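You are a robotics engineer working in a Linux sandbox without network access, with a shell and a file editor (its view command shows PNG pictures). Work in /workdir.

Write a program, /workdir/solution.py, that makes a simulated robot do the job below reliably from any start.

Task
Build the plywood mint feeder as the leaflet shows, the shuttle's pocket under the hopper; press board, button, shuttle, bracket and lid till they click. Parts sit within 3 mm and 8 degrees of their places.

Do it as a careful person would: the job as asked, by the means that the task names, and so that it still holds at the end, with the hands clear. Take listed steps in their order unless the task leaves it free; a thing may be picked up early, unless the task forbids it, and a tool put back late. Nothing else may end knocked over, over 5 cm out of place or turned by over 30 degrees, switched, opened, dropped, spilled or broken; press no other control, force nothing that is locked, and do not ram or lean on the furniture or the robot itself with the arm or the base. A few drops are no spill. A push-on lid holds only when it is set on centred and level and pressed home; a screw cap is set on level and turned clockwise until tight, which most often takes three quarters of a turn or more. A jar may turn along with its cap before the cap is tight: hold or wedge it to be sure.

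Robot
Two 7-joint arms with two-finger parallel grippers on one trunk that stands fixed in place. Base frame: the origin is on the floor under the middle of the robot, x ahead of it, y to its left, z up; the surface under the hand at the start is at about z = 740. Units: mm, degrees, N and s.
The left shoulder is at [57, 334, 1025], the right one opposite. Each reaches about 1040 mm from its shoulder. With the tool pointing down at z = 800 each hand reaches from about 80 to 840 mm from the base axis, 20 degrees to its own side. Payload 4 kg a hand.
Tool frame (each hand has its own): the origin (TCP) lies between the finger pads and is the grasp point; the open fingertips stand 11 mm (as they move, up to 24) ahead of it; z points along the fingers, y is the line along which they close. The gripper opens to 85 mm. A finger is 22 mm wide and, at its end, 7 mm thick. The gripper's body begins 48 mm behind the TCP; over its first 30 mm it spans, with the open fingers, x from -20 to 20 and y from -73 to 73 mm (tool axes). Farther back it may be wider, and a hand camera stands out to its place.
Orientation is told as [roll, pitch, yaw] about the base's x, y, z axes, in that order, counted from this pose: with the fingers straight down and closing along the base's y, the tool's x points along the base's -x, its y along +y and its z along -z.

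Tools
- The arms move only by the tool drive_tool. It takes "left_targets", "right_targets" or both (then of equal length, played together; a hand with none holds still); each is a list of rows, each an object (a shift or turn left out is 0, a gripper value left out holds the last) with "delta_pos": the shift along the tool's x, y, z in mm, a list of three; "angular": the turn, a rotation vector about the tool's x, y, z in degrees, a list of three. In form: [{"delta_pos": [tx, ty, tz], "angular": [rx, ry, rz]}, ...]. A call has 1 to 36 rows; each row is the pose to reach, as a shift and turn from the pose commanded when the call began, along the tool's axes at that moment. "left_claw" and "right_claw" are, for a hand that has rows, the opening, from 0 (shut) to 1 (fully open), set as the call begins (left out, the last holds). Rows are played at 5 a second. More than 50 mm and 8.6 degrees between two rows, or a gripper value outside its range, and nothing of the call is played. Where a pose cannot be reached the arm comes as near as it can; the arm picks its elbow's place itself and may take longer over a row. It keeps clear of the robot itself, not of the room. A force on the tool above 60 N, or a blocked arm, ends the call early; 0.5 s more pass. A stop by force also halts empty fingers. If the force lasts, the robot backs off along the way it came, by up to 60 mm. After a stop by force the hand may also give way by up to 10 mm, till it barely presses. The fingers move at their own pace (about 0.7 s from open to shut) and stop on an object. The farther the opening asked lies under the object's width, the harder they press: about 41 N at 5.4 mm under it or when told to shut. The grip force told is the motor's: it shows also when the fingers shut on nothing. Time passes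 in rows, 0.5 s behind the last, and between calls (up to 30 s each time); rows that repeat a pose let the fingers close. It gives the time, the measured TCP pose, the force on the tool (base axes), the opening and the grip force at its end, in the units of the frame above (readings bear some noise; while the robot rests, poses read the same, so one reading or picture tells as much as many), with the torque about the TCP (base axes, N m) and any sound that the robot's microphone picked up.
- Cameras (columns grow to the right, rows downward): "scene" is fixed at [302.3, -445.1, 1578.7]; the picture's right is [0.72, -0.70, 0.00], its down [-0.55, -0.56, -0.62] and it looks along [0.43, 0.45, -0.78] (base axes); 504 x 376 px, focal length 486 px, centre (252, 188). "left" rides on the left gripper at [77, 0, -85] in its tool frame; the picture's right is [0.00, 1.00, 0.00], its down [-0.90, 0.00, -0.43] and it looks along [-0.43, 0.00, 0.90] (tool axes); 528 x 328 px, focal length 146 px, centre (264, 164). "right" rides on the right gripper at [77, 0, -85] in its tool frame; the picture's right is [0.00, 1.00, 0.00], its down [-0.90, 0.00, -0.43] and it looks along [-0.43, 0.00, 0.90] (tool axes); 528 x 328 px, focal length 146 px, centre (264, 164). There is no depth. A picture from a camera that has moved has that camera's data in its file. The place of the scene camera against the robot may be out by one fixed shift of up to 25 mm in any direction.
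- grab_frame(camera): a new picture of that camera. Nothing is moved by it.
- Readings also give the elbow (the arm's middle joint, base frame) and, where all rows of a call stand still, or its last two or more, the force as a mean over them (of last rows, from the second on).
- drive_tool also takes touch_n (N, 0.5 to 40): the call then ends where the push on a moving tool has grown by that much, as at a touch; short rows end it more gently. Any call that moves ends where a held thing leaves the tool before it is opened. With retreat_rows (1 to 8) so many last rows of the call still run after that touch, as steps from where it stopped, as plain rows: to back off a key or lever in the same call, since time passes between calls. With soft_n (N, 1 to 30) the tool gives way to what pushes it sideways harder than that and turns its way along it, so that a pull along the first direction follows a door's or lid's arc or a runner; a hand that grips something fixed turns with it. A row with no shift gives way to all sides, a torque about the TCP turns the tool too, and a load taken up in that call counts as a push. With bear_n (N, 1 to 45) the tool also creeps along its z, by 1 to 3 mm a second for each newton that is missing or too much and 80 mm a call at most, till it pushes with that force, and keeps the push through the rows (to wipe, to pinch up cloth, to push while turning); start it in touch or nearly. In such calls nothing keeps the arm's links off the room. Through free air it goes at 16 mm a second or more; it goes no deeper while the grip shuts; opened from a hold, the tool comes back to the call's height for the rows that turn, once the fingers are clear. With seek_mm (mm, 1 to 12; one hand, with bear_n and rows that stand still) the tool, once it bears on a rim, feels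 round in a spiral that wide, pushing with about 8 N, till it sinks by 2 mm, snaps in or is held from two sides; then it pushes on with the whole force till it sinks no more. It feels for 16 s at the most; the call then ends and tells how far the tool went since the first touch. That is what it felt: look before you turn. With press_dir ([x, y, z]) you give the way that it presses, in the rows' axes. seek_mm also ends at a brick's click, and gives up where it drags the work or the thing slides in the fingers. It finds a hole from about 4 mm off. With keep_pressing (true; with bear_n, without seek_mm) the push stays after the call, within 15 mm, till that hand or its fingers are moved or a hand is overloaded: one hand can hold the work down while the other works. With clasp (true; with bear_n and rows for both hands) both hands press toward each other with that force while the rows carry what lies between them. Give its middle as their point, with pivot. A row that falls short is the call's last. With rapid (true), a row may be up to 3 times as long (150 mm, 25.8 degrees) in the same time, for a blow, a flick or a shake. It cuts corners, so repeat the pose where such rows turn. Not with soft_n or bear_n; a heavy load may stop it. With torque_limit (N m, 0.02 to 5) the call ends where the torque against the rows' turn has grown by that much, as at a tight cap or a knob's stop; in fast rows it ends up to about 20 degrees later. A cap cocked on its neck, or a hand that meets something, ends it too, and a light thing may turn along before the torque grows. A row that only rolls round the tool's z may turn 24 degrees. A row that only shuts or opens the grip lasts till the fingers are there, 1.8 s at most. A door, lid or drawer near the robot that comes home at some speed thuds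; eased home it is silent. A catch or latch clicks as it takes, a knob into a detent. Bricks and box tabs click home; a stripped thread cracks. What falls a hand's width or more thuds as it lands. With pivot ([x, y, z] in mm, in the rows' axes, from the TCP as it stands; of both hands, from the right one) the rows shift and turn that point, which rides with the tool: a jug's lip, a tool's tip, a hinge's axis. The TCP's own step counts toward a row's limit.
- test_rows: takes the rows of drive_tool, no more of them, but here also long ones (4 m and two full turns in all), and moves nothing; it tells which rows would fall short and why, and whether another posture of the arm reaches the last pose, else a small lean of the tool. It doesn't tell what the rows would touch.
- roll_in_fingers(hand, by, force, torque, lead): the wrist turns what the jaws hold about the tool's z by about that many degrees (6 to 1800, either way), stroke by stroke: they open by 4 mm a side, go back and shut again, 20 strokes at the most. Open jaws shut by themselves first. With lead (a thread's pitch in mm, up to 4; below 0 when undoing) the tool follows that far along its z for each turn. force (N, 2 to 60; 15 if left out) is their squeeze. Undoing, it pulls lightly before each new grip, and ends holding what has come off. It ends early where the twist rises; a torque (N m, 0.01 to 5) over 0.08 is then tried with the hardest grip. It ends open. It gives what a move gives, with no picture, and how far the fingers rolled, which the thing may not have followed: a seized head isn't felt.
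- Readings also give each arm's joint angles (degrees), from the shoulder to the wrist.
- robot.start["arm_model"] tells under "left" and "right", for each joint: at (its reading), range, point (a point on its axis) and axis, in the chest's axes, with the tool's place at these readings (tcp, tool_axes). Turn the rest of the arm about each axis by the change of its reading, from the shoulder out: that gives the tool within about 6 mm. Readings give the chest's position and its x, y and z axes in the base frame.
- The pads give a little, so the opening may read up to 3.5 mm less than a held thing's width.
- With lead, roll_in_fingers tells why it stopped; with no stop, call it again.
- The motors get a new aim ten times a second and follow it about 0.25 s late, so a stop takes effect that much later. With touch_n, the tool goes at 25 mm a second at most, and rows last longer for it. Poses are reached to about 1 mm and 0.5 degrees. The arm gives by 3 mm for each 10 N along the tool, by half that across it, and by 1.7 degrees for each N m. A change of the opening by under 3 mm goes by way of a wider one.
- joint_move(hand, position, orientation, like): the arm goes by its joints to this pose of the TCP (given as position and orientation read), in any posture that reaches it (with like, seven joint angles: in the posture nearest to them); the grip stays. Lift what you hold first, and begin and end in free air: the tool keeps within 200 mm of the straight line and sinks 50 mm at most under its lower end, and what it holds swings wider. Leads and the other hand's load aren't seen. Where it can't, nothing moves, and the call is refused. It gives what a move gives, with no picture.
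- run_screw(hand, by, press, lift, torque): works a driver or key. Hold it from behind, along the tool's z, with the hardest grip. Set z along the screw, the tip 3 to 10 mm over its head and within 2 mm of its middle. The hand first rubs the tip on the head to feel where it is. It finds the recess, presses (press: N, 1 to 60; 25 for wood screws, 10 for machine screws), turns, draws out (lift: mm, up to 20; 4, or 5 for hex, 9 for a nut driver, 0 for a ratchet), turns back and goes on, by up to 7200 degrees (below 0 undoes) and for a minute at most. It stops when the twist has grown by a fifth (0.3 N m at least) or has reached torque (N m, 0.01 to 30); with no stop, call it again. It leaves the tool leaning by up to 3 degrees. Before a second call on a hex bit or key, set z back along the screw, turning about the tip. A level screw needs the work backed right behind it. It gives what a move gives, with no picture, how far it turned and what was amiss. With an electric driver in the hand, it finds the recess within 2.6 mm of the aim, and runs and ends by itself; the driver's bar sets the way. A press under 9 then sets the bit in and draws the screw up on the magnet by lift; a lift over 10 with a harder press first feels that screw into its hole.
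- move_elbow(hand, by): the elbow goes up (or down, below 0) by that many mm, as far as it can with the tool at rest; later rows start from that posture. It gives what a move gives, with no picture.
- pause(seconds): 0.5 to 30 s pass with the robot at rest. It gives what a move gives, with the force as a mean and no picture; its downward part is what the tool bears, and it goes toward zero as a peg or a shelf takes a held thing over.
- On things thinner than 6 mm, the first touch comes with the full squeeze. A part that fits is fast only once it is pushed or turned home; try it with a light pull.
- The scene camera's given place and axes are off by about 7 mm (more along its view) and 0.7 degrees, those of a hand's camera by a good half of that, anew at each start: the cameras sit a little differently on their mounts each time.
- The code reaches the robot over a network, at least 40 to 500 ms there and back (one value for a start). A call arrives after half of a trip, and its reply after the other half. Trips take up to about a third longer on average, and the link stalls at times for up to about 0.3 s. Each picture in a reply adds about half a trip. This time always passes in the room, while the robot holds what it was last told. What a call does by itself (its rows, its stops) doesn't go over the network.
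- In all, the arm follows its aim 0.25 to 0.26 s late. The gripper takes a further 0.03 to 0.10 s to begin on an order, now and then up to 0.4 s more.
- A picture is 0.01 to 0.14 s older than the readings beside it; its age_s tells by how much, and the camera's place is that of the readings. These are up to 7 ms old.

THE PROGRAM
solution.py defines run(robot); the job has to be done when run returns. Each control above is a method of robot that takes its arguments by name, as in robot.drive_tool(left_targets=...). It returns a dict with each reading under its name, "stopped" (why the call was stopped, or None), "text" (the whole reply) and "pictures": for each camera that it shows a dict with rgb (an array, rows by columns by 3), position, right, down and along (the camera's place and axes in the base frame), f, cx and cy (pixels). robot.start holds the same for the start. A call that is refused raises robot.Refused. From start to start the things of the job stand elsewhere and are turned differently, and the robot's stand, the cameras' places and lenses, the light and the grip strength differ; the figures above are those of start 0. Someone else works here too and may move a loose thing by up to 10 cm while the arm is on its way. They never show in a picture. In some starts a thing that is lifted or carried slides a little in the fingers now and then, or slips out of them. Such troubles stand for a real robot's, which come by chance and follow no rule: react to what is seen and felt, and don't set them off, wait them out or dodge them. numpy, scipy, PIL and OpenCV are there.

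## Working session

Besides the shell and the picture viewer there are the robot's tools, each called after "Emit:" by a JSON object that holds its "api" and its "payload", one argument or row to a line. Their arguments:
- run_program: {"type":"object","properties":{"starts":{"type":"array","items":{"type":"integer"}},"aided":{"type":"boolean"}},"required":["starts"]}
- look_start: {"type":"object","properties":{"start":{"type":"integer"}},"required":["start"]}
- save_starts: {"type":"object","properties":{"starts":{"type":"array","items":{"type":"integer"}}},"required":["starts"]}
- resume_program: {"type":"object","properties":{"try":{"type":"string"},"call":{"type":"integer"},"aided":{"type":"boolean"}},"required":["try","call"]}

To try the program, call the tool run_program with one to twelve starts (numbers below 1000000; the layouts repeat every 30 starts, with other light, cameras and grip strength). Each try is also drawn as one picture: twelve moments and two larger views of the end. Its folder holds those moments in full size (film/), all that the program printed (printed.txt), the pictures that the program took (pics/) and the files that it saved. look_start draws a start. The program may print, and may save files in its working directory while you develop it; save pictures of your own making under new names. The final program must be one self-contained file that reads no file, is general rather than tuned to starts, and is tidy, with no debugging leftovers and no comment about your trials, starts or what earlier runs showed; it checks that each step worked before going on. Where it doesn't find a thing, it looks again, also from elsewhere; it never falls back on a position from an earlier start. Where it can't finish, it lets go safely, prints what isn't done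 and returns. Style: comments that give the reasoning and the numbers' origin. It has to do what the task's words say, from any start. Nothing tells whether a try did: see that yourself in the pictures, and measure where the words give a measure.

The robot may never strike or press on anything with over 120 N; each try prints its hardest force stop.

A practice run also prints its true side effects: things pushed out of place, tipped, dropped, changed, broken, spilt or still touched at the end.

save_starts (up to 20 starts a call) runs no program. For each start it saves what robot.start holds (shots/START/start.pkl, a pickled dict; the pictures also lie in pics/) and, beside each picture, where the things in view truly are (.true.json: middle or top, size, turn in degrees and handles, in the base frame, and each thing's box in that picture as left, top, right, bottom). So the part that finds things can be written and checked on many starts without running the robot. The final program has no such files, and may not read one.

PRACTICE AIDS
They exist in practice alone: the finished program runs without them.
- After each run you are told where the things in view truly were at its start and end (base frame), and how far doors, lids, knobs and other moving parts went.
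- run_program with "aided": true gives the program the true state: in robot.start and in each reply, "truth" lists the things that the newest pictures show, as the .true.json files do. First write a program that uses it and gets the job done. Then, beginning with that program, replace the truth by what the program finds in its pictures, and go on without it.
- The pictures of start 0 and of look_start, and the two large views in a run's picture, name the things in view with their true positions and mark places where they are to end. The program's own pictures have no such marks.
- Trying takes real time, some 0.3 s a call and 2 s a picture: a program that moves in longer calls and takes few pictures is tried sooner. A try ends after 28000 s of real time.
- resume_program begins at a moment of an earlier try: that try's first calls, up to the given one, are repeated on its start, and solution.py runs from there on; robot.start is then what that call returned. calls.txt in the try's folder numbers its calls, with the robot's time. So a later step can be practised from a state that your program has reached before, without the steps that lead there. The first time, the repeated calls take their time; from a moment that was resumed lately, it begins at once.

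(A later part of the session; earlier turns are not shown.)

```bash
cd /workdir; ls; wc -l src/*.py; cat build.py; cat src/g_job.py
```

```text
build.py
dev
pics
runs
shots
solution.py
src
start0
   231 src/a_geom.py
   211 src/b_parts.py
   312 src/c_vision.py
   316 src/d_search.py
   225 src/e_arm.py
   296 src/f_plan.py
   600 src/g_job.py
  2191 total
"""python3 build.py [final | drop P SEED] : joins src/ into solution.py"""
import glob,sys,re
s=''.join(open(f).read() for f in sorted(glob.glob('/workdir/src/?_*.py')))
if 'final' in sys.argv:
    s=''.join(l for l in s.splitlines(True) if not l.rstrip().endswith('#D'))
    assert 'dbg' not in s
else:
    d=open('/workdir/dev/z_debug.py').read()
    if 'drop' in sys.argv: d=d.replace('_DROP = 0.0',f'_DROP, _SEED = {sys.argv[2]}, {sys.argv[3]}')
    s+=d
compile(s,'solution.py','exec')
open('/workdir/solution.py','w').write(s); print(len(s.splitlines()),'lines')


# ---------------------------------------------------------------------------
# The job
# ---------------------------------------------------------------------------

class Step:
    """A part's seat in the base's frame, and how far it is pushed in from its first touch.

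    A part that has to click comes with the point of it at which it can be pressed home. `host` is
    the part whose play it has to follow.
    """

    def __init__(self, kind, seat, depth, click_point=None, host=None):
        self.kind, self.seat, self.depth = kind, shift(*seat), depth
        self.click_point, self.host = click_point, host
        self.part, self.clicked, self.tries = None, False, 0


def leaflet_steps():
    bracket = Step(BRACKET, (22, 30, 79), 8, (38, 0, 20))
    return [Step(BOARD, (-38, -36, 19), 4, (0, 0, 4)), Step(BUTTON, (52, -36, 15), 10, (0, 0, 23)),
            Step(CUP, (-31, 22, 15), 2), Step(SERVO, (5.5, 53, 49), 10),
            Step(WALL, (-76, 34, 4), 11), Step(WALL, (76, 34, 4), 11), Step(DECK, (0, 34, 73), 10),
            Step(SHUTTLE, (0, 53, 79.6), 4, (-2, 2, 17.6)), bracket,
            Step(TUBE, (22, 30, 87.5), 13, host=bracket), Step(LID, (22, 30, 163.5), 9, (0, 0, 11.8), bracket)]


# Where the hands look from (x, y, z, yaw, tilt): over the leaflet's top, then lower for the detail.
HIGH_STATIONS = ((450, 120, 1080, 0, 0), (540, 150, 1060, 5, 30), (500, 380, 1080, 60, 0), (600, 330, 1060, 45, 25))
LOW_STATIONS = ((600, 350, 920, 90), (610, 200, 920, 135), (450, 330, 920, 180), (450, 80, 920, 90))
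SEARCH_ORDER = (BASE, DECK, WALL, WALL, RACK, BOARD, STAND, CUP, TUBE, SHUTTLE, BRACKET, BUTTON, LID, SERVO, PAD)
# Where a part is tried, beside its seat: there twice, then on a ring as wide as the seats' lead-ins.
FEELING = [(0, 0), (0, 0), *circle(1.7, corners=6)[[0, 3, 1, 4, 2, 5]]]
FOUND = 0.3  # wrong poses get a merit of 0.27 at most
EXPECTED = 0.2  # this is enough where the thing is expected anyway, and nothing else fits better


def top_of(thing):
    return apply(thing.pose, thing.kind.shape.corners)[:, 2].max()


def over(thing, tool, opening):
    """The tool's pose, lifted till the fingers are 22 mm over the thing."""
    return shift(z=top_of(thing) + 22 - apply(tool, hand_points(round(opening)))[:, 2].min()) @ tool


class Job:
    def __init__(self, robot):
        self.sounds, self.failures = collections.Counter(), collections.Counter()
        self.arms = [Arm(robot, side, self.sounds) for side in ("left", "right")]
        self.kit = [Thing(kind) for kind in (LEAFLET, *SEARCH_ORDER)]
        self.leaflet, self.base = self.kit[:2]
        self.steps, self.area, self.base_handy = leaflet_steps(), None, False
        self.chance = np.random.default_rng(0)

    @property
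    def things(self):
        """Those whose places are known."""
        return [thing for thing in self.kit if not (thing.lost or thing.seat is not None and self.base.lost)]

    @property
    def holder(self):
        return next((arm for arm in self.arms if arm.held), None)

    def others(self, thing):
        return [other for other in self.things if other is not thing]

    def partner(self, arm):
        return self.arms[arm is self.arms[0]]

    def travel(self, arm, target, opening=None):
        other = self.partner(arm)
        arm.travel(target, [*self.things, hand_at(other.pose, other.opening)], opening)

    def park(self, arm):
        if gap(arm.pose, arm.parking)[0] > 30:
            self.travel(arm, arm.parking)

    def go(self, arm, target, opening=None):
        self.park(self.partner(arm))
        self.travel(arm, target, opening)

    def put(self, thing, pose):
        """Notes where a thing is. The base takes along what is built on it."""
        thing.pose, thing.lost = pose, False
        for part in self.kit if thing is self.base else ():
            if part.seat is not None:
                part.pose = pose @ part.seat

    # --- Finding things ---

    def get_ready(self):
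        """Lifts the hands over everything, and brings each arm into the posture that the plans assume."""
        for arm in self.arms:
            arm.follow([shift(-30, 0, 1100 - arm.pose[2, 3]) @ arm.pose], opening=85)
        for arm in self.arms:
            if arm.joints[1] < 0 or arm.joints[6] < 0:
                arm.note(arm.call("joint_move", hand=arm.side, position=[400, 300 * arm.sign, 1100],
                                  orientation=[0, 0, 45 * arm.sign], like=[-20, 22, -45, 90, 15, 80, 110]))
            arm.follow([arm.parking])

    def look_from(self, stations):
        """A view from each (arm, pose) that there is a way to."""
        views = []
        for arm, pose in stations:
            if self.holder in (arm, None) and arm.route(arm.pose, pose, self.others(arm.held), arm.load):
                self.go(arm, pose, None if arm.held else 85)
                views.append(arm.look(past_load=True))
        return views

    def survey(self):
        """Looks over the whole mat, learns how the cameras sit and finds the kit."""
        views = []
        for stations, arms in ((HIGH_STATIONS, self.arms), (LOW_STATIONS, self.arms[::-1])):
            views += self.look_from([(arm, arm.own(*station)) for arm in arms for station in stations])
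            self.area = mat_area(views)
            pose = find_leaflet(views, self.area)
            if pose is not None:
                self.put(self.leaflet, pose)
        for thing in self.kit[1:]:
            pose, worth = search(thing.kind, views, self.things, self.area)
            dbg(f"found {thing.kind.name} {worth:.2f}")  #D
            # Until the base has shown the cameras' errors, nothing fits well.
            if worth > (FOUND if thing.kind.pinches and thing is not self.base else FOUND / 2):
                self.put(thing, pose)
                if thing is self.base:
                    calibrate([thing], [(4, 4, 0, 0, 0, 2)], views, (8, 6, 5, 4, 3, 3, 2, 2))
        sharp = [thing for thing in self.things if thing.kind not in (LEAFLET, TUBE, STAND, PAD)]
        calibrate(sharp, [doubt_of(thing.kind, thing.pose, 3) for thing in sharp], views, (3, 2, 2))

    def safe_height(self, arm):
        """The TCP's height at which the hand and its load pass over the feeder and any loose part."""
        top = max([TABLE + TUBE.shape.high[2]] + [top_of(thing) for thing in self.kit if thing.seat is not None])
        return top + 30 + max(24, arm.load[:, 2].max() if arm.held else 0)

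    def stations_round(self, point):
        """Three poses from which the nearer hand sees that place."""
        arm = self.holder or self.arms[int(point[1] < 0)]
        way = (point - arm.shoulder) * (1, 1, 0)
        place = arm.shoulder + unit(way) * np.clip(np.linalg.norm(way), 380, 610)
        ahead = math.degrees(math.atan2(way[1], way[0])) + 180
        return [(arm, shift(*place[:2], self.safe_height(arm) + 20) @ turn(z=ahead + side) @ TOOL_DOWN)
                for side in (-115, 0, 115)]

    def near(self, point, radius):
        return self.area & (np.hypot(MAP_X - point[0], MAP_Y - point[1]) < radius)

    def stations_all_over(self):
        """Poses like those of the survey, but never the same twice, so as to see behind things."""
        return [(arm, shift(*self.chance.uniform(-40, 40, 2)) @ arm.own(x, y, max(z, self.safe_height(arm)), *angles))
                for arm in self.arms for x, y, z, *angles in LOW_STATIONS + HIGH_STATIONS[1::2]]

    def find_again(self, thing):
        """Looks for a lost thing round its last place, then over the whole mat, and then round the
        place that has looked most like it."""
        kind, things, views = thing.kind, self.others(self.holder and self.holder.held), []
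        thing.strayed, pose = True, thing.pose
        likely = [pose for pose in (thing.pose, thing.taken_at) if pose is not None]
        likely += [self.base.pose @ step.seat for step in self.undone[:2] if step.kind is kind]
        for closely, enough in ((True, 0.4), (False, 0.5), (True, FOUND)):
            if closely and pose is None:
                continue
            middle = apply(pose, kind.shape.centre) if closely else None
            views += self.look_from(self.stations_round(middle) if closely else self.stations_all_over())
            area = self.near(middle, 200) if closely else self.area
            if thing is self.base:
                there = [refit(kind, pose, views, things, False) for pose in likely]
                pose, worth = max([search(kind, views, things, area), *there], key=lambda pair: pair[1])
            else:
                pose, worth = search_fallen(kind, views, things, area, likely)
            dbg(f"find again {kind.name} {worth:.2f} {None if pose is None else (pose[:3, 3], round(heading(pose)), round(lean(pose)))} {dbg_off(kind, pose)}")  #D
            for view in views[-3:]:  #D
                dbg_view(self, view, "again", [] if pose is None else [(kind.shape, pose)], bodies(self.things))  #D
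            if worth > enough:
                return self.put(thing, on_mat(kind, pose))
        raise Trouble(f"the {kind.name} was not found")

    def confirm(self, thing, view):
        """Fits a loose thing anew in a close view; tells whether it lies the way round that was thought.

        Some things look much the same after a half turn, and any may have been moved by 10 cm.
        """
        kind, others, options = thing.kind, self.others(thing), []
        for pose in [thing.pose] + [flipped(kind, thing.pose, 2)] * (kind in (BOARD, SERVO, DECK)):
            pose = fit(kind.shape, pose, [view], doubt_of(kind, pose, 3) * (1, 1, 0.1, 0.5, 0.5, 1), bodies(others))
            options.append((pose, merit(kind, pose, [view], others)))
        if thing.strayed:  # it may lie on the edge of something
            pose, worth = refit(kind, thing.pose, [view], others, True, 3)
            options.append((on_mat(kind, pose), worth - 0.12))
        pose, worth = max(options, key=lambda option: option[1])
        moved = worth < 0.55 and search(kind, [view], others, self.near(thing.middle, 130))[1] > worth + 0.12
        dbg(f"confirm {kind.name} {[round(float(o[1]), 2) for o in options]} moved {np.round(gap(pose, thing.pose), 1)} {moved} {dbg_off(kind, pose)}")  #D
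        dbg_view(self, view, "confirm", [(kind.shape, pose)], bodies(others))  #D
        if moved or worth < EXPECTED:
            thing.lost = True
            raise Trouble(f"the {kind.name} is not where it was")
        if worth < 0.4:  # too little shows for this one view to overrule what was known
            pose = thing.pose
        if kind is LID and thing.strayed:
            pose = lid_way_up(pose, view)
        angle = gap(pose, thing.pose)[1]
        self.put(thing, pose)
        return angle < 90

    # --- Handling ---

    def see_grip(self, arm, view, grip, doubt, reaches):
        """Fits the held thing in its hand's view, from that pose in the hand; gives the pose and its merit."""
        kind, others = arm.held.kind, self.others(arm.held)
        pose = fit(kind.shape, view.tool @ grip, [view], doubt, bodies(others), reaches, view.tool[:3, :3])
        return inv(view.tool) @ pose, merit(kind, pose, [view], others)

    def track_grip(self, arm, view):
        """Follows a part that has slid along the fingers or has turned between the pads, and tells
        whether it shows there at all. Light and background alone favour a slid pose by up to 0.08, and
        a turned one, with its three freedoms, by up to 0.2."""
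        reaches = (8, 6, 4, 3, 2, 2)
        still, slid, turned = (self.see_grip(arm, view, arm.seen, *how) for how in (
            (np.zeros(6), ()), ((0, 0, 3, 0, 0, 0), reaches), ((3, 0, 2, 0, 5, 0), reaches)))
        seen = turned if slid[1] < min(0.5, turned[1] - 0.2) else slid if slid[1] > still[1] + 0.09 else still
        dbg_grip(self, arm, view, "hover", [still, slid, turned], seen)  #D
        arm.grip, arm.seen = seen[0] @ inv(arm.seen) @ arm.grip, seen[0]
        arm.held.pose = arm.pose @ arm.grip
        return max(slid[1], turned[1]) > (0.3 if arm.held.kind in (BOARD, WALL, DECK, BRACKET, LID) else 0.1)

    def take(self, move):
        arm, thing, pinch, opening = move.arm, move.thing, move.pinch, move.opening
        self.failures[move.manner] += 1  # till it has worked
        self.go(arm, over(thing, move.take, opening), opening)
        if not self.confirm(thing, arm.look()):
            raise Trouble(f"the {thing.kind.name} lies the other way round")
        tool = thing.pose @ move.held
        arm.settle(shift(z=-16) @ over(thing, tool, opening), 1.2)
        for _ in range(2):
            if gap(arm.pose, tool)[0] > 1.5 and abs(arm.force[2]) < 3:
                arm.follow([tool], 4, touch_n=8)
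        dbg(f"take {thing.kind.name} {arm.side} tilt {move.tilt:.0f}/{lean(tool @ TOOL_DOWN):.0f} pinch {pinch.cost:.1f} w {pinch.width:.0f} cost {move.cost:.1f} off {(inv(tool) @ arm.pose)[:3, 3]}")  #D
        thing.lost = True  # unless all goes well, the fingers may have pushed it
        if arm.pose[2, 3] > tool[2, 3] + 3:
            raise Trouble(f"the fingers did not get round the {thing.kind.name}")
        arm.fingers(pinch.width - 4.5 if pinch.thin else 0)  # 5.4 mm under the width gives the full force
        grip = inv(arm.pose) @ thing.pose
        middle, line = apply(grip, pinch.middle), grip[:3, :3] @ move.held[:3, 1]
        # The pads give by up to 3.5 mm; in a makeshift hold the part may also turn to a narrower side.
        if not (arm.grips and -3.5 - 0.2 * pinch.width * (pinch.cost > POOR) < arm.opening - pinch.width < 3):
            dbg(f"  opening {arm.opening} for {pinch.width}")  #D
            arm.fingers(opening)
            raise Trouble(f"the fingers did not close on the {thing.kind.name}")
        # The pads bring the part to their middle, and turn flat sides square to them.
        square = np.eye(4) if pinch.line is None else swing(line, np.array(Y_LINE))
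        arm.grip = shift(middle[0], 0, middle[2]) @ square @ shift(*-middle) @ grip
        arm.held, arm.width, thing.lost, thing.taken_at = thing, arm.opening, False, thing.pose
        self.failures[move.manner] -= 1
        view = arm.look()
< truncated lines 285-343 >
...ces)
        if places and not self.base_handy:
            move = best_move(self.proper_takes(self.base), lambda _: places[:200], self.things)
            if move:
                self.take(move)
                self.set_down(move.arm, move.goal, True)
                self.base_handy = True

    # --- Building ---

    def missing_clicks(self):
        clicking = sum(step.click_point is not None and step.part is not None for step in self.steps)
        return clicking - self.sounds["snap"] + self.sounds["pop"]

    def track_base(self, views):
        others = self.others(self.base)
        pose = fit(BASE.shape, self.base.pose, views, (3, 3, 0, 0, 0, 2), bodies(others))
        worth = merit(BASE, pose, views, others)
        dbg(f"  base {worth:.2f} shift {(pose - self.base.pose)[:2, 3]} turn {wrap(heading(pose) - heading(self.base.pose)):.2f} {dbg_off(BASE, pose)}")  #D
        if worth < 0.5:  # the base is large and sharp, and gets over 0.6 in its right place
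            self.base.lost = True
            raise Trouble("the base is not where it was")
        self.put(self.base, pose)

    def seats(self, step):
        """The poses in the base's frame at which the step's part is right."""
        seat = step.seat
        if step.host:
            play = step.host.part.seat @ inv(step.host.seat)
            seat = shift(*(apply(play, seat[:3, 3]) - seat[:3, 3])[:2]) @ seat
        return [seat @ twin for twin in twins(step.kind)]

    def misfit(self, step, pose):
        """How far that pose is from the step's seat, as a share of the 3 mm and 8 degrees allowed."""
        local, centre = inv(self.base.pose) @ pose, step.kind.shape.centre
        angle = min(gap(local, seat)[1] for seat in self.seats(step)) if step.kind.folds else lean(local)
        return max(np.linalg.norm(apply(local, centre) - apply(self.seats(step)[0], centre)) / 3, angle / 8)

    def insert(self, arm, step, seat, beside):
        """Sets the held part on its seat, or that far beside it, and tells whether it went in.

        5 N seats a part that is over its place, and is too little to shove the base or to turn the part
        in the fingers. Only a part that has entered and has yet to click is pressed harder. What the
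        bracket bears is not pressed at all, since that levers it off its pegs: it drops the last 3 mm.
        """
        thing = arm.held

        def at(height):
            return self.base.pose @ shift(*beside, height) @ seat @ inv(arm.grip)

        def height():
            return thing.pose[2, 3] - TABLE - seat[2, 3]

        def tell(what, reply=None):  #D
            dbg(f"  {what}: {(inv(self.base.pose @ seat) @ thing.pose)[:3, 3]} {rotvec(inv(self.base.pose @ seat) @ thing.pose)} F {arm.force} o {arm.opening} {dbg_extra(reply)}")  #D

        self.go(arm, at(step.depth + 16))
        view = arm.look()
        if not self.track_grip(arm, view):
            raise Trouble(f"the {step.kind.name} is not between the pads as it should be")
        self.track_base([view])
        arm.settle(at(step.depth + 3.5), 0.5, arm.grip[:3, 3])
        tell("settled")  #D
        snaps = self.sounds["snap"]
        if step.host:
            arm.follow([shift(z=3 - height()) @ arm.pose] * 2, 1.5, touch_n=3)
            tell("lowered", dbg_last())  #D
        for force, seconds in () if step.host else ((5, 3), (10, 1.6), (16, 1.2)):
            arm.press(force, seconds)
            tell(f"{force} N", dbg_last())  #D
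            step.clicked = self.sounds["snap"] > snaps
            if step.clicked or step.click_point is None or height() > step.depth - 1.5:
                break
        return step.clicked or -4 < height() < step.depth / 2 + 0.5

    def side_views(self, arm):
        """Views from where the hand is and from 90 mm beside that, which together give heights to 1 mm."""
        poses = [shift(z=rise) @ arm.pose @ shift(y=side) for rise in (15, 50, 90) for side in (-90, 90)]
        costs = [pose_cost(arm, shift(z=-12) @ pose, arm.opening, self.things) + pose[2, 3] / 50 for pose in poses]
        views = [arm.look()]
        if min(costs) < np.inf and arm.route(arm.pose, poses[np.argmin(costs)], self.things):
            self.go(arm, poses[np.argmin(costs)])
            views.append(arm.look())
        return views

    def accept(self, step, thing, pose):
        """Notes a part as built in. Its seat sets its height and keeps it level; the rest is play."""
        local = inv(self.base.pose) @ pose
        middle = apply(local, step.kind.shape.centre)
        seat = shift(z=step.seat[2, 3]) @ turn(z=heading(local) * bool(step.kind.folds))
        thing.seat = shift(*(middle - apply(seat, step.kind.shape.centre))[:2]) @ seat
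        thing.pose, thing.lost, step.part = self.base.pose @ thing.seat, False, thing

    def install(self, arm, step):
        """Puts the held part in, lets go of it and looks whether it is in its place."""
        thing = arm.held
        goal = best_drop(arm, [(0, self.base.pose @ seat) for seat in self.seats(step)], self.things)
        if goal is None:
            raise Trouble(f"the {arm.side} hand can't bring the {thing.kind.name} to its place")
        seat = inv(self.base.pose) @ goal
        if not any(self.insert(arm, step, seat, beside) for beside in FEELING):
            raise Trouble(f"the {thing.kind.name} did not go into its place")
        self.let_go(arm)
        self.put(thing, self.base.pose @ seat)
        if step.clicked:
            self.accept(step, thing, thing.pose)
        views = self.side_views(arm)
        self.track_base(views)
        pose, worth = refit(thing.kind, self.base.pose @ seat, views, self.others(thing), True, 1.5)
        dbg(f"  seated {thing.kind.name} {worth:.2f} misfit {self.misfit(step, pose):.2f} {(inv(self.base.pose @ seat) @ pose)[:3, 3]} {rotvec(inv(self.base.pose @ seat) @ pose)} {dbg_off(thing.kind, pose)} {dbg_off(thing.kind, self.base.pose @ seat)}")  #D
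        for view in views:  #D
            dbg_view(self, view, "seated", [(thing.kind.shape, pose)], bodies(self.others(thing)))  #D
        if worth > EXPECTED and self.misfit(step, pose) < 1:
            self.accept(step, thing, pose)
        elif not step.clicked:
            thing.lost = True
            raise Trouble(f"the {thing.kind.name} does not look right in its place")

    def prod_plan(self, step):
        """The (arm, pose) that presses a part home, and one that first holds its host down from the
        side, if it has a host and there is room for both hands. Either may be None."""
        point, tilts = apply(step.part.pose, step.click_point), (-35, -20, 0, 20, 35)
        if step.host:
            hold = apply(step.host.part.pose, step.host.click_point)
            for helper, brace in prod_poses(self.arms, hold, self.things, (-45, 45))[:12]:
                things = [*self.things, hand_at(brace, 0)]
                for arm, tool in prod_poses([self.partner(helper)], point, things, tilts)[:1]:
                    uncrossed = arm.sign * (arm.posture(tool)[0] - helper.posture(brace)[0])[1] > 150
                    if uncrossed and arm.route(arm.parking, shift(z=25) @ tool, things):
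                        return (arm, tool), (helper, brace)
        return next(iter(prod_poses(self.arms, point, self.things, tilts)), None), None

    def prod(self, step):
        """Presses on a part with shut fingertips, harder and harder till it clicks, unless it is covered."""
        prod, brace = self.prod_plan(step)
        if not prod:
            return
        arm, tool = prod
        if brace:
            self.go(brace[0], shift(z=25) @ brace[1], 0)
            brace[0].settle(shift(z=6) @ brace[1], 1.2)
            brace[0].press(12, 2, keep_pressing=True)
            dbg(f"brace {brace[0].side} {brace[1][:3, 2]} {(brace[0].pose - brace[1])[:3, 3]} {brace[0].force} {dbg_extra(dbg_last())}")  #D
        (self.travel if brace else self.go)(arm, shift(z=25) @ tool, 0)
        arm.settle(shift(z=6) @ tool, 1.2)
        snaps = self.sounds["snap"]
        for force in (4, 10, 16):
            if self.sounds["snap"] == snaps:
                arm.press(force, 2)
                dbg(f"prod {step.kind.name} {arm.side} {force} N {(arm.pose - tool)[:3, 3]} {arm.force} {dbg_extra(dbg_last())}")  #D
        step.clicked |= self.sounds["snap"] > snaps
        arm.follow([shift(z=25) @ arm.pose], 12)
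        if brace:
            self.park(arm)
            brace[0].follow([shift(z=25) @ brace[0].pose], 12)

    def press_home(self):
        """Presses on the clicking parts till as many have snapped as are built in: first on those that
        have not clicked yet. What pops out is most likely the bracket, also while the lid is pressed."""
        steps = [step for step in self.steps if step.part and step.click_point]
        bracket = [step for step in steps if step.kind is BRACKET]
        for step in [step for step in steps if not step.clicked] + bracket + steps[::-1] + bracket:
            if self.missing_clicks() > 0:
                self.prod(step)
        self.sounds["snap"] += self.missing_clicks()  # all are pressed now, heard or not

    def build(self, step):
        """One try at a step: the part goes into its place, or first to where it can be taken upright."""
        if self.holder and self.holder.held.kind is step.kind:
            return self.install(self.holder, step)
        if not self.base_handy and step.kind in (BOARD, BUTTON, CUP):  # later on it carries loose parts
            self.fetch_base()
        parts = [thing for thing in self.things if thing.kind is step.kind and thing.seat is None]
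        for part in parts:
            if self.misfit(step, part.pose) < 1.3:  # it was lost from sight, and is in its place after all
                return self.accept(step, part, part.pose)
        # Of two walls, one that is already over the base goes first.
        parts = [part for part in parts if np.linalg.norm(part.middle - self.base.middle) < 110] or parts
        goals = [self.base.pose @ seat for seat in self.seats(step)]
        moves = sorted((move for part in parts for move in self.proper_takes(part)), key=lambda move: move.cost)
        move = best_move([move for move in moves if builds_with(step.kind, move.held)],
                         lambda _: [(0, goal) for goal in goals], self.things)
        if move:
            self.take(move)
            return self.install(move.arm, step)
        thing = moves[0].thing if moves else parts[0]
        self.move_aside(thing, holds_at(self.arms, step.kind, goals[:step.kind.folds or 1], self.others(thing)))

    def inspect(self):
        """Looks the feeder over. A part that is seen to be out of its place is to be put in again."""
        views = self.look_from(self.stations_round(self.base.middle))
        self.track_base(views)
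        for view in views:  #D
            dbg_view(self, view, "inspect", [], bodies(self.things))  #D
        for step in (step for step in self.steps if step.part):
            part, others = step.part, self.others(step.part)
            pose, worth = refit(step.kind, part.pose, views, others, True, 1.5)
            showing = sum(len(view.edges(*part.body, bodies(others), 2)[0]) for view in views)
            dbg(f"  inspect {step.kind.name} {worth:.2f} misfit {self.misfit(step, pose):.2f} showing {showing} {dbg_off(step.kind, pose)}")  #D
            if worth < EXPECTED and showing > 100:
                pose, worth = search_fallen(step.kind, views, others, self.near(part.middle, 250), [pose])
            if worth > 0.45 and self.misfit(step, pose) > 1.5:
                print(f"The {step.kind.name} has come out of its place.")
                dbg(f"OUT OF PLACE {step.kind.name} {worth:.2f} {self.misfit(step, pose):.2f} {dbg_off(step.kind, pose)}")  #D
                part.pose, part.seat, step.part, step.clicked = pose, None, None, False

    # --- When things go wrong ---

    def lift_hands(self):
        for arm in self.arms:
            if arm.pose[2, 3] < self.safe_height(arm):
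                arm.follow([shift(z=self.safe_height(arm) - arm.pose[2, 3]) @ arm.pose], 15)

    def recover(self):
        """Lifts the hands, puts down what they hold and finds what is lost. If it is only the base that
        has moved, a part may stay in the hand. What has come down near the feeder may have struck it."""
        self.lift_hands()
        if self.base.lost:
            self.find_again(self.base)
        elif self.holder:
            self.put_away(self.holder)
        for thing in self.kit:
            if thing.lost and thing.kind.pinches:
                over_base = thing.pose is not None and np.linalg.norm((thing.middle - self.base.middle)[:2]) < 130
                self.find_again(thing)
                if over_base and not self.holder:
                    self.inspect()

    def persist(self, action):
        """Does the action, after setting right what went wrong with it, till it gets through."""
        troubles = collections.Counter()
        while True:
            try:
                if troubles or any(thing.lost and thing.kind.pinches for thing in self.kit):
                    self.recover()
                return action()
            except Trouble as trouble:
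                troubles[str(trouble)] += 1
                if troubles[str(trouble)] > 4 or sum(troubles.values()) > 10:
                    raise
                print(f"Trying again: {trouble}.")
                dbg(f"TROUBLE {trouble}")  #D

    def advance(self):
        """One try at the first step that is still to be done."""
        step = self.undone[0]
        step.tries += 1
        if step.tries > 16:
            raise Trouble(f"the {step.kind.name} has been tried too often")
        self.build(step)

    @property
    def undone(self):
        return [step for step in self.steps if step.part is None]

    def stand_down(self):
        """Lets go of what is held, on the mat if it can, and takes both hands out of the way."""
        with contextlib.suppress(Trouble):
            self.lift_hands()
            if self.holder:
                self.put_away(self.holder)
        with contextlib.suppress(Trouble):
            if arm := self.holder:
                arm.follow([shift(z=TABLE - arm.pose[2, 3]) @ arm.pose], 10, touch_n=3)
                self.let_go(arm)
        for arm in self.arms:
            with contextlib.suppress(Trouble):
                self.park(arm)


def run(robot):
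    job = Job(robot)
    dbg_start(job)  #D
    try:
        job.get_ready()
        job.survey()
        while job.undone:
            job.persist(job.advance)
            job.persist(job.press_home)
            if not job.undone:
                job.persist(job.inspect)
    except Trouble as trouble:
        print(f"Giving up: {trouble}.")
    finally:
        job.stand_down()
    print("Not put in: " + ", ".join(step.kind.name for step in job.undone) if job.undone else "The feeder is built.")
    dbg_final(job)  #D
```

```bash
cd /workdir; sed -n 222,295p src/g_job.py; cat src/f_plan.py
```

```text
        dbg_grip(self, arm, view, "hover", [still, slid, turned], seen)  #D
        arm.grip, arm.seen = seen[0] @ inv(arm.seen) @ arm.grip, seen[0]
        arm.held.pose = arm.pose @ arm.grip
        return max(slid[1], turned[1]) > (0.3 if arm.held.kind in (BOARD, WALL, DECK, BRACKET, LID) else 0.1)

    def take(self, move):
        arm, thing, pinch, opening = move.arm, move.thing, move.pinch, move.opening
        self.failures[move.manner] += 1  # till it has worked
        self.go(arm, over(thing, move.take, opening), opening)
        if not self.confirm(thing, arm.look()):
            raise Trouble(f"the {thing.kind.name} lies the other way round")
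        tool = thing.pose @ move.held
        arm.settle(shift(z=-16) @ over(thing, tool, opening), 1.2)
        for _ in range(2):
            if gap(arm.pose, tool)[0] > 1.5 and abs(arm.force[2]) < 3:
                arm.follow([tool], 4, touch_n=8)
        dbg(f"take {thing.kind.name} {arm.side} tilt {move.tilt:.0f}/{lean(tool @ TOOL_DOWN):.0f} pinch {pinch.cost:.1f} w {pinch.width:.0f} cost {move.cost:.1f} off {(inv(tool) @ arm.pose)[:3, 3]}")  #D
        thing.lost = True  # unless all goes well, the fingers may have pushed it
        if arm.pose[2, 3] > tool[2, 3] + 3:
            raise Trouble(f"the fingers did not get round the {thing.kind.name}")
        arm.fingers(pinch.width - 4.5 if pinch.thin else 0)  # 5.4 mm under the width gives the full force
        grip = inv(arm.pose) @ thing.pose
        middle, line = apply(grip, pinch.middle), grip[:3, :3] @ move.held[:3, 1]
        # The pads give by up to 3.5 mm; in a makeshift hold the part may also turn to a narrower side.
        if not (arm.grips and -3.5 - 0.2 * pinch.width * (pinch.cost > POOR) < arm.opening - pinch.width < 3):
            dbg(f"  opening {arm.opening} for {pinch.width}")  #D
            arm.fingers(opening)
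            raise Trouble(f"the fingers did not close on the {thing.kind.name}")
        # The pads bring the part to their middle, and turn flat sides square to them.
        square = np.eye(4) if pinch.line is None else swing(line, np.array(Y_LINE))
        arm.grip = shift(middle[0], 0, middle[2]) @ square @ shift(*-middle) @ grip
        arm.held, arm.width, thing.lost, thing.taken_at = thing, arm.opening, False, thing.pose
        self.failures[move.manner] -= 1
        view = arm.look()
        arm.seen = self.see_grip(arm, view, arm.grip, (2, 1, 0, 1, 2, 2), (4, 3, 2, 2, 2))[0]
        dbg_grip(self, arm, view, "taken", [self.see_grip(arm, view, g, np.zeros(6), ()) for g in (arm.grip, arm.seen)], None)  #D

    def let_go(self, arm):
        thing, arm.held = arm.held, None
        arm.fingers(arm.width + LEAVE_PLAY)
        arm.follow([over(thing, arm.pose, arm.opening)], 12)

    def set_down(self, arm, goal, stays):
        """Lowers the held thing till it touches and lets go. Unless it `stays` so, it is looked for anew."""
        thing = arm.held
        self.go(arm, shift(z=20) @ goal @ inv(arm.grip))
        self.track_grip(arm, arm.look())
        arm.settle(shift(z=6) @ goal @ inv(arm.grip), 2)
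        arm.press(4, 2.4)
        dbg(f"set down {thing.kind.name} lean {lean(goal):.0f} off {(thing.pose - goal)[:3, 3]} force {arm.force}")  #D
        thing.lost = True
        self.let_go(arm)
        if stays:
            self.put(thing, shift(*(thing.pose - goal)[:2, 3]) @ goal)
            self.confirm(thing, arm.look())

    def proper_takes(self, thing):
        return takes(self.arms, thing, proper_grasps(thing.kind, thing.pose), self.things, self.failures)

    def move_aside(self, thing, holds):
        """Brings a thing to where it can be taken by one of the holds. The more often it has been moved
        in vain, the more the choice of its place and heading is left to chance."""
        kind, proper = thing.kind, self.proper_takes(thing)
        makeshift = functools.cache(lambda: takes(self.arms, thing, makeshift_grasps(kind, thing.pose),
                                                  self.things, self.failures)[:96])
        arms, laid = {arm for arm, _ in holds} or self.arms, kind.grounded(kind.rests[0])
        for number, attitudes in enumerate(ways_down(thing)):
            places = [(cost + self.chance.uniform(0, thing.moves) + 3 * (number == 0 and not within(holds, place @ laid)), place)
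                      for cost, place in spare_places(arms, thing, room_needed(kind, number == 0), self.things, self.area)]

            def goals_for(move):
                return [(cost, place @ rest) for rest in map(kind.grounded, attitudes(move)) for cost, place in places]

            move = first_move(proper, goals_for, self.things) or first_move(makeshift(), goals_for, self.things)


# ---------------------------------------------------------------------------
# Choosing grips and places
# ---------------------------------------------------------------------------

# How much wider than a part the fingers are: to take it, where there is room and where not, and to leave it.
TAKE_PLAYS, LEAVE_PLAY = (14, 6), 8


def twins(kind):
    """The turns about its z that leave a thing the same."""
    return [turn(z=angle) for angle in range(0, 360, 360 // kind.folds if kind.folds else 15)]


def reach_in(kind, pose, pinch, tool):
    """Takes a tool pose at the pinch's middle to where the pads lie well on it.

    Tilted pads reach down with a corner, which goes next to the middle and no deeper than the
    fingertips would. The fingers end 1 mm over the part's lowest point, so as not to catch what it
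    lies on.
    """
    tip, middle, depth = tip_reach(pinch.width - 2), tool[2, 3], pinch.depth
    tool = tool @ shift(max(0, 11 - depth) * np.clip(2 * tool[2, 0], -1, 1), 0, depth - tip)
    lowest = apply(tool, [(x, y * (pinch.width / 2 + 11), tip) for x in (-11, 11) for y in (-1, 1)])[:, 2]
    floor = max(TABLE, bottom_of(kind, pose)) + 1
    return shift(z=max(0, middle - depth - lowest.reshape(2, 2).mean(1).min(), floor - lowest.min())) @ tool


def proper_grasps(kind, pose):
    """(pinch, tool pose) for the pinches that are level within 7 degrees, at any tilt about their line."""
    level = heading(inv(pose)) if lean(pose) < 5 else math.degrees(math.atan2(pose[2, 1], pose[2, 0]))
    all_round = [turn(z=level + angle)[:3, 0] for angle in range(0, 360, 15)]
    for pinch in kind.pinches:
        for line in all_round if pinch.line is None else (pinch.line, -pinch.line):
            frame = shift(*pinch.middle)
            frame[:3, :3] = np.c_[np.cross(line, -UP), line, -UP]
            for tool in (pose @ frame @ turn(y=tilt) for tilt in range(0, 360, 15)):
                if abs(tool[2, 1]) < 0.12 and tool[2, 2] < -0.35:
                    yield pinch, reach_in(kind, pose, pinch, tool)


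def makeshift_pinch(points, tip):
    """The middle, width and cost of what pads hold that end at z = tip, or None. The points are on the
    part, from the pads' middle line and along the tool's axes.

    Each pad touches where the part stands out most. That must hardly change within 2.5 mm of the pad's
    rim, or the part is squeezed out, and the two places must face each other within 25 degrees.
    """
    inset = np.minimum(11 - np.abs(points[:, 0]), tip - points[:, 2])
    firm, across = points[inset > 2.5], points[inset > -1.5, 1]
    if len(firm) < 4 or not 4 < np.ptp(across) < 68:
        return None
    low, high = firm[:, 1].min(), firm[:, 1].max()
    one, other = firm[firm[:, 1] < low + 1], firm[firm[:, 1] > high - 1]
    skew = np.linalg.norm(one[:, None, ::2] - other[:, ::2], axis=2).min() / (high - low + 1e-3)
    if max(low - across.min(), across.max() - high) > 1.5 or skew > 0.47:
        return None
    hold = tip - max(one[:, 2].min(), other[:, 2].min())
    return np.array([0, (low + high) / 2, tip - hold]), high - low, 4 * skew + 8 / min(hold, 10)


def makeshift_grasps(kind, pose):
    """(pinch, tool pose) for whatever the pads can get hold of, however the part lies.

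    Such a hold is not exact enough to build with. It brings the part to where a proper one is free.
    """
    thin = kind.pinches[0].thin
    for yaw, tilt, roll in itertools.product(range(0, 360, 15), (-60, -45, -25, 0, 25, 45, 60), (-15, 0, 15)):
        frame = shift(*apply(pose, kind.weight)) @ turn(z=yaw) @ turn(y=tilt) @ turn(x=roll) @ TOOL_DOWN
        skin = apply(inv(frame) @ pose, kind.shape.fine_skin)
        for x in np.arange(round(skin[:, 0].min() / 10), skin[:, 0].max() / 10 + 0.5) * 10:
            points = skin[np.abs(skin[:, 0] - x) < 13] - (x, 0, 0)
            for tip in points[:, 2].min() + np.array([5, 8, 12, 17, 24, 32]) if len(points) else ():
                found = tip < points[:, 2].max() + 6 and makeshift_pinch(points, tip)
                if found:
                    middle, width, cost = found
                    middle = frame @ shift(x) @ shift(*middle)
                    depth = tip - found[0][2]
                    pinch = Pinch(apply(inv(pose), middle[:3, 3]), None, width, depth, POOR + cost + abs(x) / 40, thin)
                    yield pinch, middle @ shift(z=depth - tip_reach(width - 2))


def pose_cost(arm, tool, opening, things):
    """What speaks against the hand coming straight down to this pose; infinite if it can't."""
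    strain = max(arm.strain(tool), arm.strain(shift(z=70) @ tool))
    if strain > 1:
        return np.inf
    points = apply(tool, hand_points(round(opening)))
    room = clearance(points, things)
    if room > 1:
        sweep = np.concatenate([points[k::3] + UP * rise for k, rise in zip((0, 1, 2, 0, 1, 2), (6, 14, 25, 40, 60, 85))])
        room = min(room, clearance(sweep, things))
    return strain ** 4 + 4 / room + (lean(tool @ TOOL_DOWN) / 45) ** 2 if room > 1 else np.inf


class Move:
    """An arm is to take a thing by a pinch, with its tool at `take`, and to bring it to the pose `goal`."""

    def __init__(self, arm, thing, pinch, take, play):
        self.arm, self.thing, self.pinch, self.take = arm, thing, pinch, take
        self.opening = pinch.width + play
        self.held = inv(thing.pose) @ take  # the tool in the thing's frame
        self.cost, self.goal = pinch.cost + 2 * (play < TAKE_PLAYS[0]), None

    @property
    def tilt(self):
        """That of the tool, once the thing is upright."""
        return lean(self.held @ TOOL_DOWN)

    @property
    def manner(self):
        """Moves that are alike in this would go wrong alike."""
        return self.arm, self.thing, round(self.pinch.width / 8), *np.round(1.4 * self.take[:3, :3]).ravel()

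    def leaning(self, angle):
        """The thing's attitude when it leans that far, to the side that takes the tool's tilt away."""
        return turn(*angle * unit(np.cross(self.held[:3, 2], -UP)))


def builds_with(kind, held):
    """A part is put in with the tool about upright. A wall can't be stood on the mat to be taken so,
    and goes in however the tool has to lean."""
    return kind is WALL or lean(held @ TOOL_DOWN) < 20


def holds_at(arms, kind, poses, things):
    """The (arm, tool in the part's frame) with which a part can be put in at one of the poses."""
    return [(arm, inv(pose) @ tool) for pose in poses for pinch, tool in proper_grasps(kind, pose) for arm in arms
            if builds_with(kind, inv(pose) @ tool) and pose_cost(arm, tool, pinch.width + LEAVE_PLAY, things) < np.inf]


def within(holds, pose):
    """Whether a part at that pose is within easy reach for one of the holds."""
    return any((pose @ held)[2, 2] < -0.6 and arm.strain(shift(z=35) @ pose @ held) < 0.93 for arm, held in holds)


def ways_down(thing):
    """Functions that give, for a move, the attitudes to set the thing down in; the best comes first.

    That is as it belongs on the mat. A hand can't turn it over in one go, so next best is as near to
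    that as it gets: it topples the rest of the way, or comes to lie on its side. The last is just as it
    lies. A wall belongs flat on either face.
    """
    kind, pose = thing.kind, thing.pose
    if kind is WALL:
        yield lambda _: [kind.rests[0] @ twin for twin in twins(kind)]
        if abs(pose[2, 0]) < 0.7:
            yield lambda _: [swing(face, unit(unit(face * (1, 1, 0)) + UP)) @ pose
                             for face in (pose[:3, 0], -pose[:3, 0])]
    else:
        yield lambda _: [kind.rests[0]]
        for angle in (30, 55, 70, 90):
            if angle < lean(pose) - 30:
                yield lambda move, angle=angle: [move.leaning(angle)]
    yield lambda _: [pose]


def takes(arms, thing, grasps, things, failures):
    """The moves that take the thing with one of the grasps, the best first.

    The shutting fingers must meet nothing else. It counts against a move if it has failed before, or if
    the camera won't see the thing well: for others in front of it, or for looking down the clear tube.
    Of the many makeshift pinches, the best one that is free will do for each direction of the tool.
    """
    found, others, done = [], [other for other in things if other is not thing], set()
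    grasps = sorted(grasps, key=lambda grasp: grasp[0].cost)
    for play, (pinch, tool), arm in itertools.product(TAKE_PLAYS, grasps, arms):
        direction = (arm, tool[:3, :3].tobytes(), pinch if pinch.cost < POOR else None)
        cost = np.inf if direction in done else pose_cost(arm, tool, pinch.width + play, things)
        if cost < np.inf and clearance(apply(tool, hand_points(round(pinch.width))), others) > 0:
            move, eye = Move(arm, thing, pinch, tool, play), (tool @ arm.mount)[:3, 3] + 35 * UP
            sight = thing.middle - eye
            hidden = cast(bodies(others), eye, unit(sight)[None])[0][0] < np.linalg.norm(sight) - 10
            end_on = thing.kind is TUBE and abs(unit(sight) @ thing.pose[:3, 2]) > math.cos(math.radians(12))
            move.cost += cost + 1.5 * hidden + 3 * end_on + 2 * failures[move.manner]
            found.append(move)
            done.add(direction)
    return sorted(found, key=lambda move: move.cost)


def best_move(moves, goals_for, things):
    """The best of the ways to take a thing, with the best of its goals, which come with their costs."""
    pairs = []
    for move in moves:
        arm, seventh = move.arm, move.arm.posture(move.take)[4]
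        for cost, goal in goals_for(move):
            put = goal @ move.held
            strain = arm.strain(put) if put[2, 2] < -0.3 else np.inf
            if strain <= 1:
                pairs.append((move.cost + cost + abs(arm.posture(put)[4] - seventh) / 400, strain ** 4, move, goal, put))
    options, known = [], {}
    for cost, _, move, goal, put in sorted(pairs, key=lambda pair: pair[0] + pair[1]):
        others = [thing for thing in things if thing is not move.thing]
        key = (move.arm, move.pinch, put.round(1).tobytes())
        if key not in known:
            if len(known) >= (150 if options else 1500):
                break
            known[key] = pose_cost(move.arm, put, move.pinch.width + LEAVE_PLAY, others)
        if known[key] < np.inf:
            options.append((cost + known[key], move, goal, put, others))
    for cost, move, goal, put, others in sorted(options, key=lambda option: option[0])[:40]:
        load = apply(inv(move.held), move.thing.kind.shape.skin[::3])
        if move.arm.route(move.take, put, others, load) and move.arm.route(move.arm.parking, move.take, things):
            move.goal = goal
            return move
    return None


def first_move(moves, goals_for, things):
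    """Like best_move, but for many moves: those that cost more are only tried if the others fail."""
    dozens = (moves[first:first + 12] for first in range(0, len(moves), 12))
    return next(filter(None, (best_move(dozen, goals_for, things) for dozen in dozens)), None)


def room_map(things, area):
    """For each cell, how far it is from the mat's rim and from the things. Tall ones count as 40 mm
    wider all round, since the hand's body has to pass them."""
    heights = height_map(things)
    low = ndimage.distance_transform_edt(area & (heights < TABLE + 1))
    tall = ndimage.distance_transform_edt(heights < TABLE + 40)
    return np.minimum(low * CELL, tall * CELL - 40)


def handy(arms, point):
    """How easily the arms' upright hands get there, as the worse one's strain."""
    costs = []
    for arm in arms:
        yaw = math.degrees(math.atan2(*(point - arm.shoulder)[1::-1]))
        costs.append(arm.strain(shift(*point) @ turn(z=yaw + 180) @ TOOL_DOWN))
    return max(costs)


def base_places(arms, base, things, area):
    """Free places for the base at which both hands reach all of the feeder, with their costs."""
    room = room_map([thing for thing in things if thing is not base and thing.seat is None], area)
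    inside = np.mgrid[-95:96:10, -70:71:10, 0:1].reshape(3, -1).T
    marks = [(-76, 34, 130), (76, 34, 130), (-38, -36, 90), (52, -36, 90), (22, 30, 230)]
    poses = [shift(x, y, TABLE) @ turn(z=yaw) for x in range(360, 601, 20) for y in range(-140, 141, 20)
             for yaw in range(0, 360, 30)]
    places = []
    for pose in [base.pose, *poses]:
        free = room[cell_of(apply(pose, inside))].min()
        if free > 6:
            strain = max(handy(arms, point) for point in apply(pose, marks))
            distance, angle = gap(pose, base.pose)
            if strain < 0.97:
                places.append((2 * strain ** 6 + 20 / min(free, 50) + distance / 400 + angle / 180, pose))
    return sorted(places, key=lambda place: place[0])


def spare_places(arms, thing, size, things, area):
    """Places with that much room all round, which one of the arms reaches easily, with their costs."""
    room = room_map([other for other in things if other is not thing], area)
    spots = []
    for x, y in itertools.product(range(300, 761, 20), range(-500, 501, 20)):
        point = np.array([x, y, TABLE + 60])
        free = room[cell_of(point)] - size
        strain = min(handy([arm], point) for arm in arms) if free > 12 else np.inf
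        if strain < 0.93:
            spots.append((strain ** 6 + 30 / min(free, 60) + np.linalg.norm(point - thing.middle) / 400, point))
    chosen = []
    for cost, point in sorted(spots, key=lambda spot: spot[0]):
        if len(chosen) < 14 and all(np.linalg.norm(point - other) > 70 for _, other in chosen):
            chosen.append((cost, point))
    return [(cost, shift(*point[:2], TABLE) @ turn(z=yaw)) for cost, point in chosen for yaw in range(0, 360, 30)]


def room_needed(kind, stays):
    """How far a thing reaches from its middle as it belongs on the mat, or else once it has toppled."""
    corners = apply(kind.grounded(kind.rests[0]), kind.shape.corners)
    return np.linalg.norm(corners[:, :2], axis=1).max() if stays else min(kind.shape.radius + 25, 2 * kind.shape.radius)


def best_drop(arm, goals, things):
    """The best of the goals, which come with their costs, for the thing that the arm holds."""
    others, options = [thing for thing in things if thing is not arm.held], []
    for cost, goal in goals:
        tool = goal @ inv(arm.grip)
        cost += pose_cost(arm, tool, arm.width + LEAVE_PLAY, others)
        options.append((cost + abs(arm.posture(tool)[4] - arm.posture(arm.pose)[4]) / 400, goal))
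    for cost, goal in sorted(options, key=lambda option: option[0])[:40]:
        if cost < np.inf and arm.route(arm.pose, goal @ inv(arm.grip), others, arm.load):
            return goal
    return None


def prod_poses(arms, point, things, tilts):
    """The (arm, pose) at which the lowest edge of the shut fingertips is on that point, the best first.
    A hand that leans to its own side keeps its arm out of the other's way."""
    options = []
    for arm, yaw, tilt in itertools.product(arms, range(0, 360, 15), tilts):
        tool = shift(*point) @ turn(z=yaw) @ turn(y=tilt) @ TOOL_DOWN @ shift(11 * np.sign(tilt), 0, -tip_reach(0))
        cost = pose_cost(arm, shift(z=10) @ tool, 0, things)
        options.append((cost + 2 * max(0, arm.sign * tool[1, 2] + 0.3), arm, tool))
    return [(arm, tool) for cost, arm, tool in sorted(options, key=lambda option: option[0]) if cost < np.inf]
```

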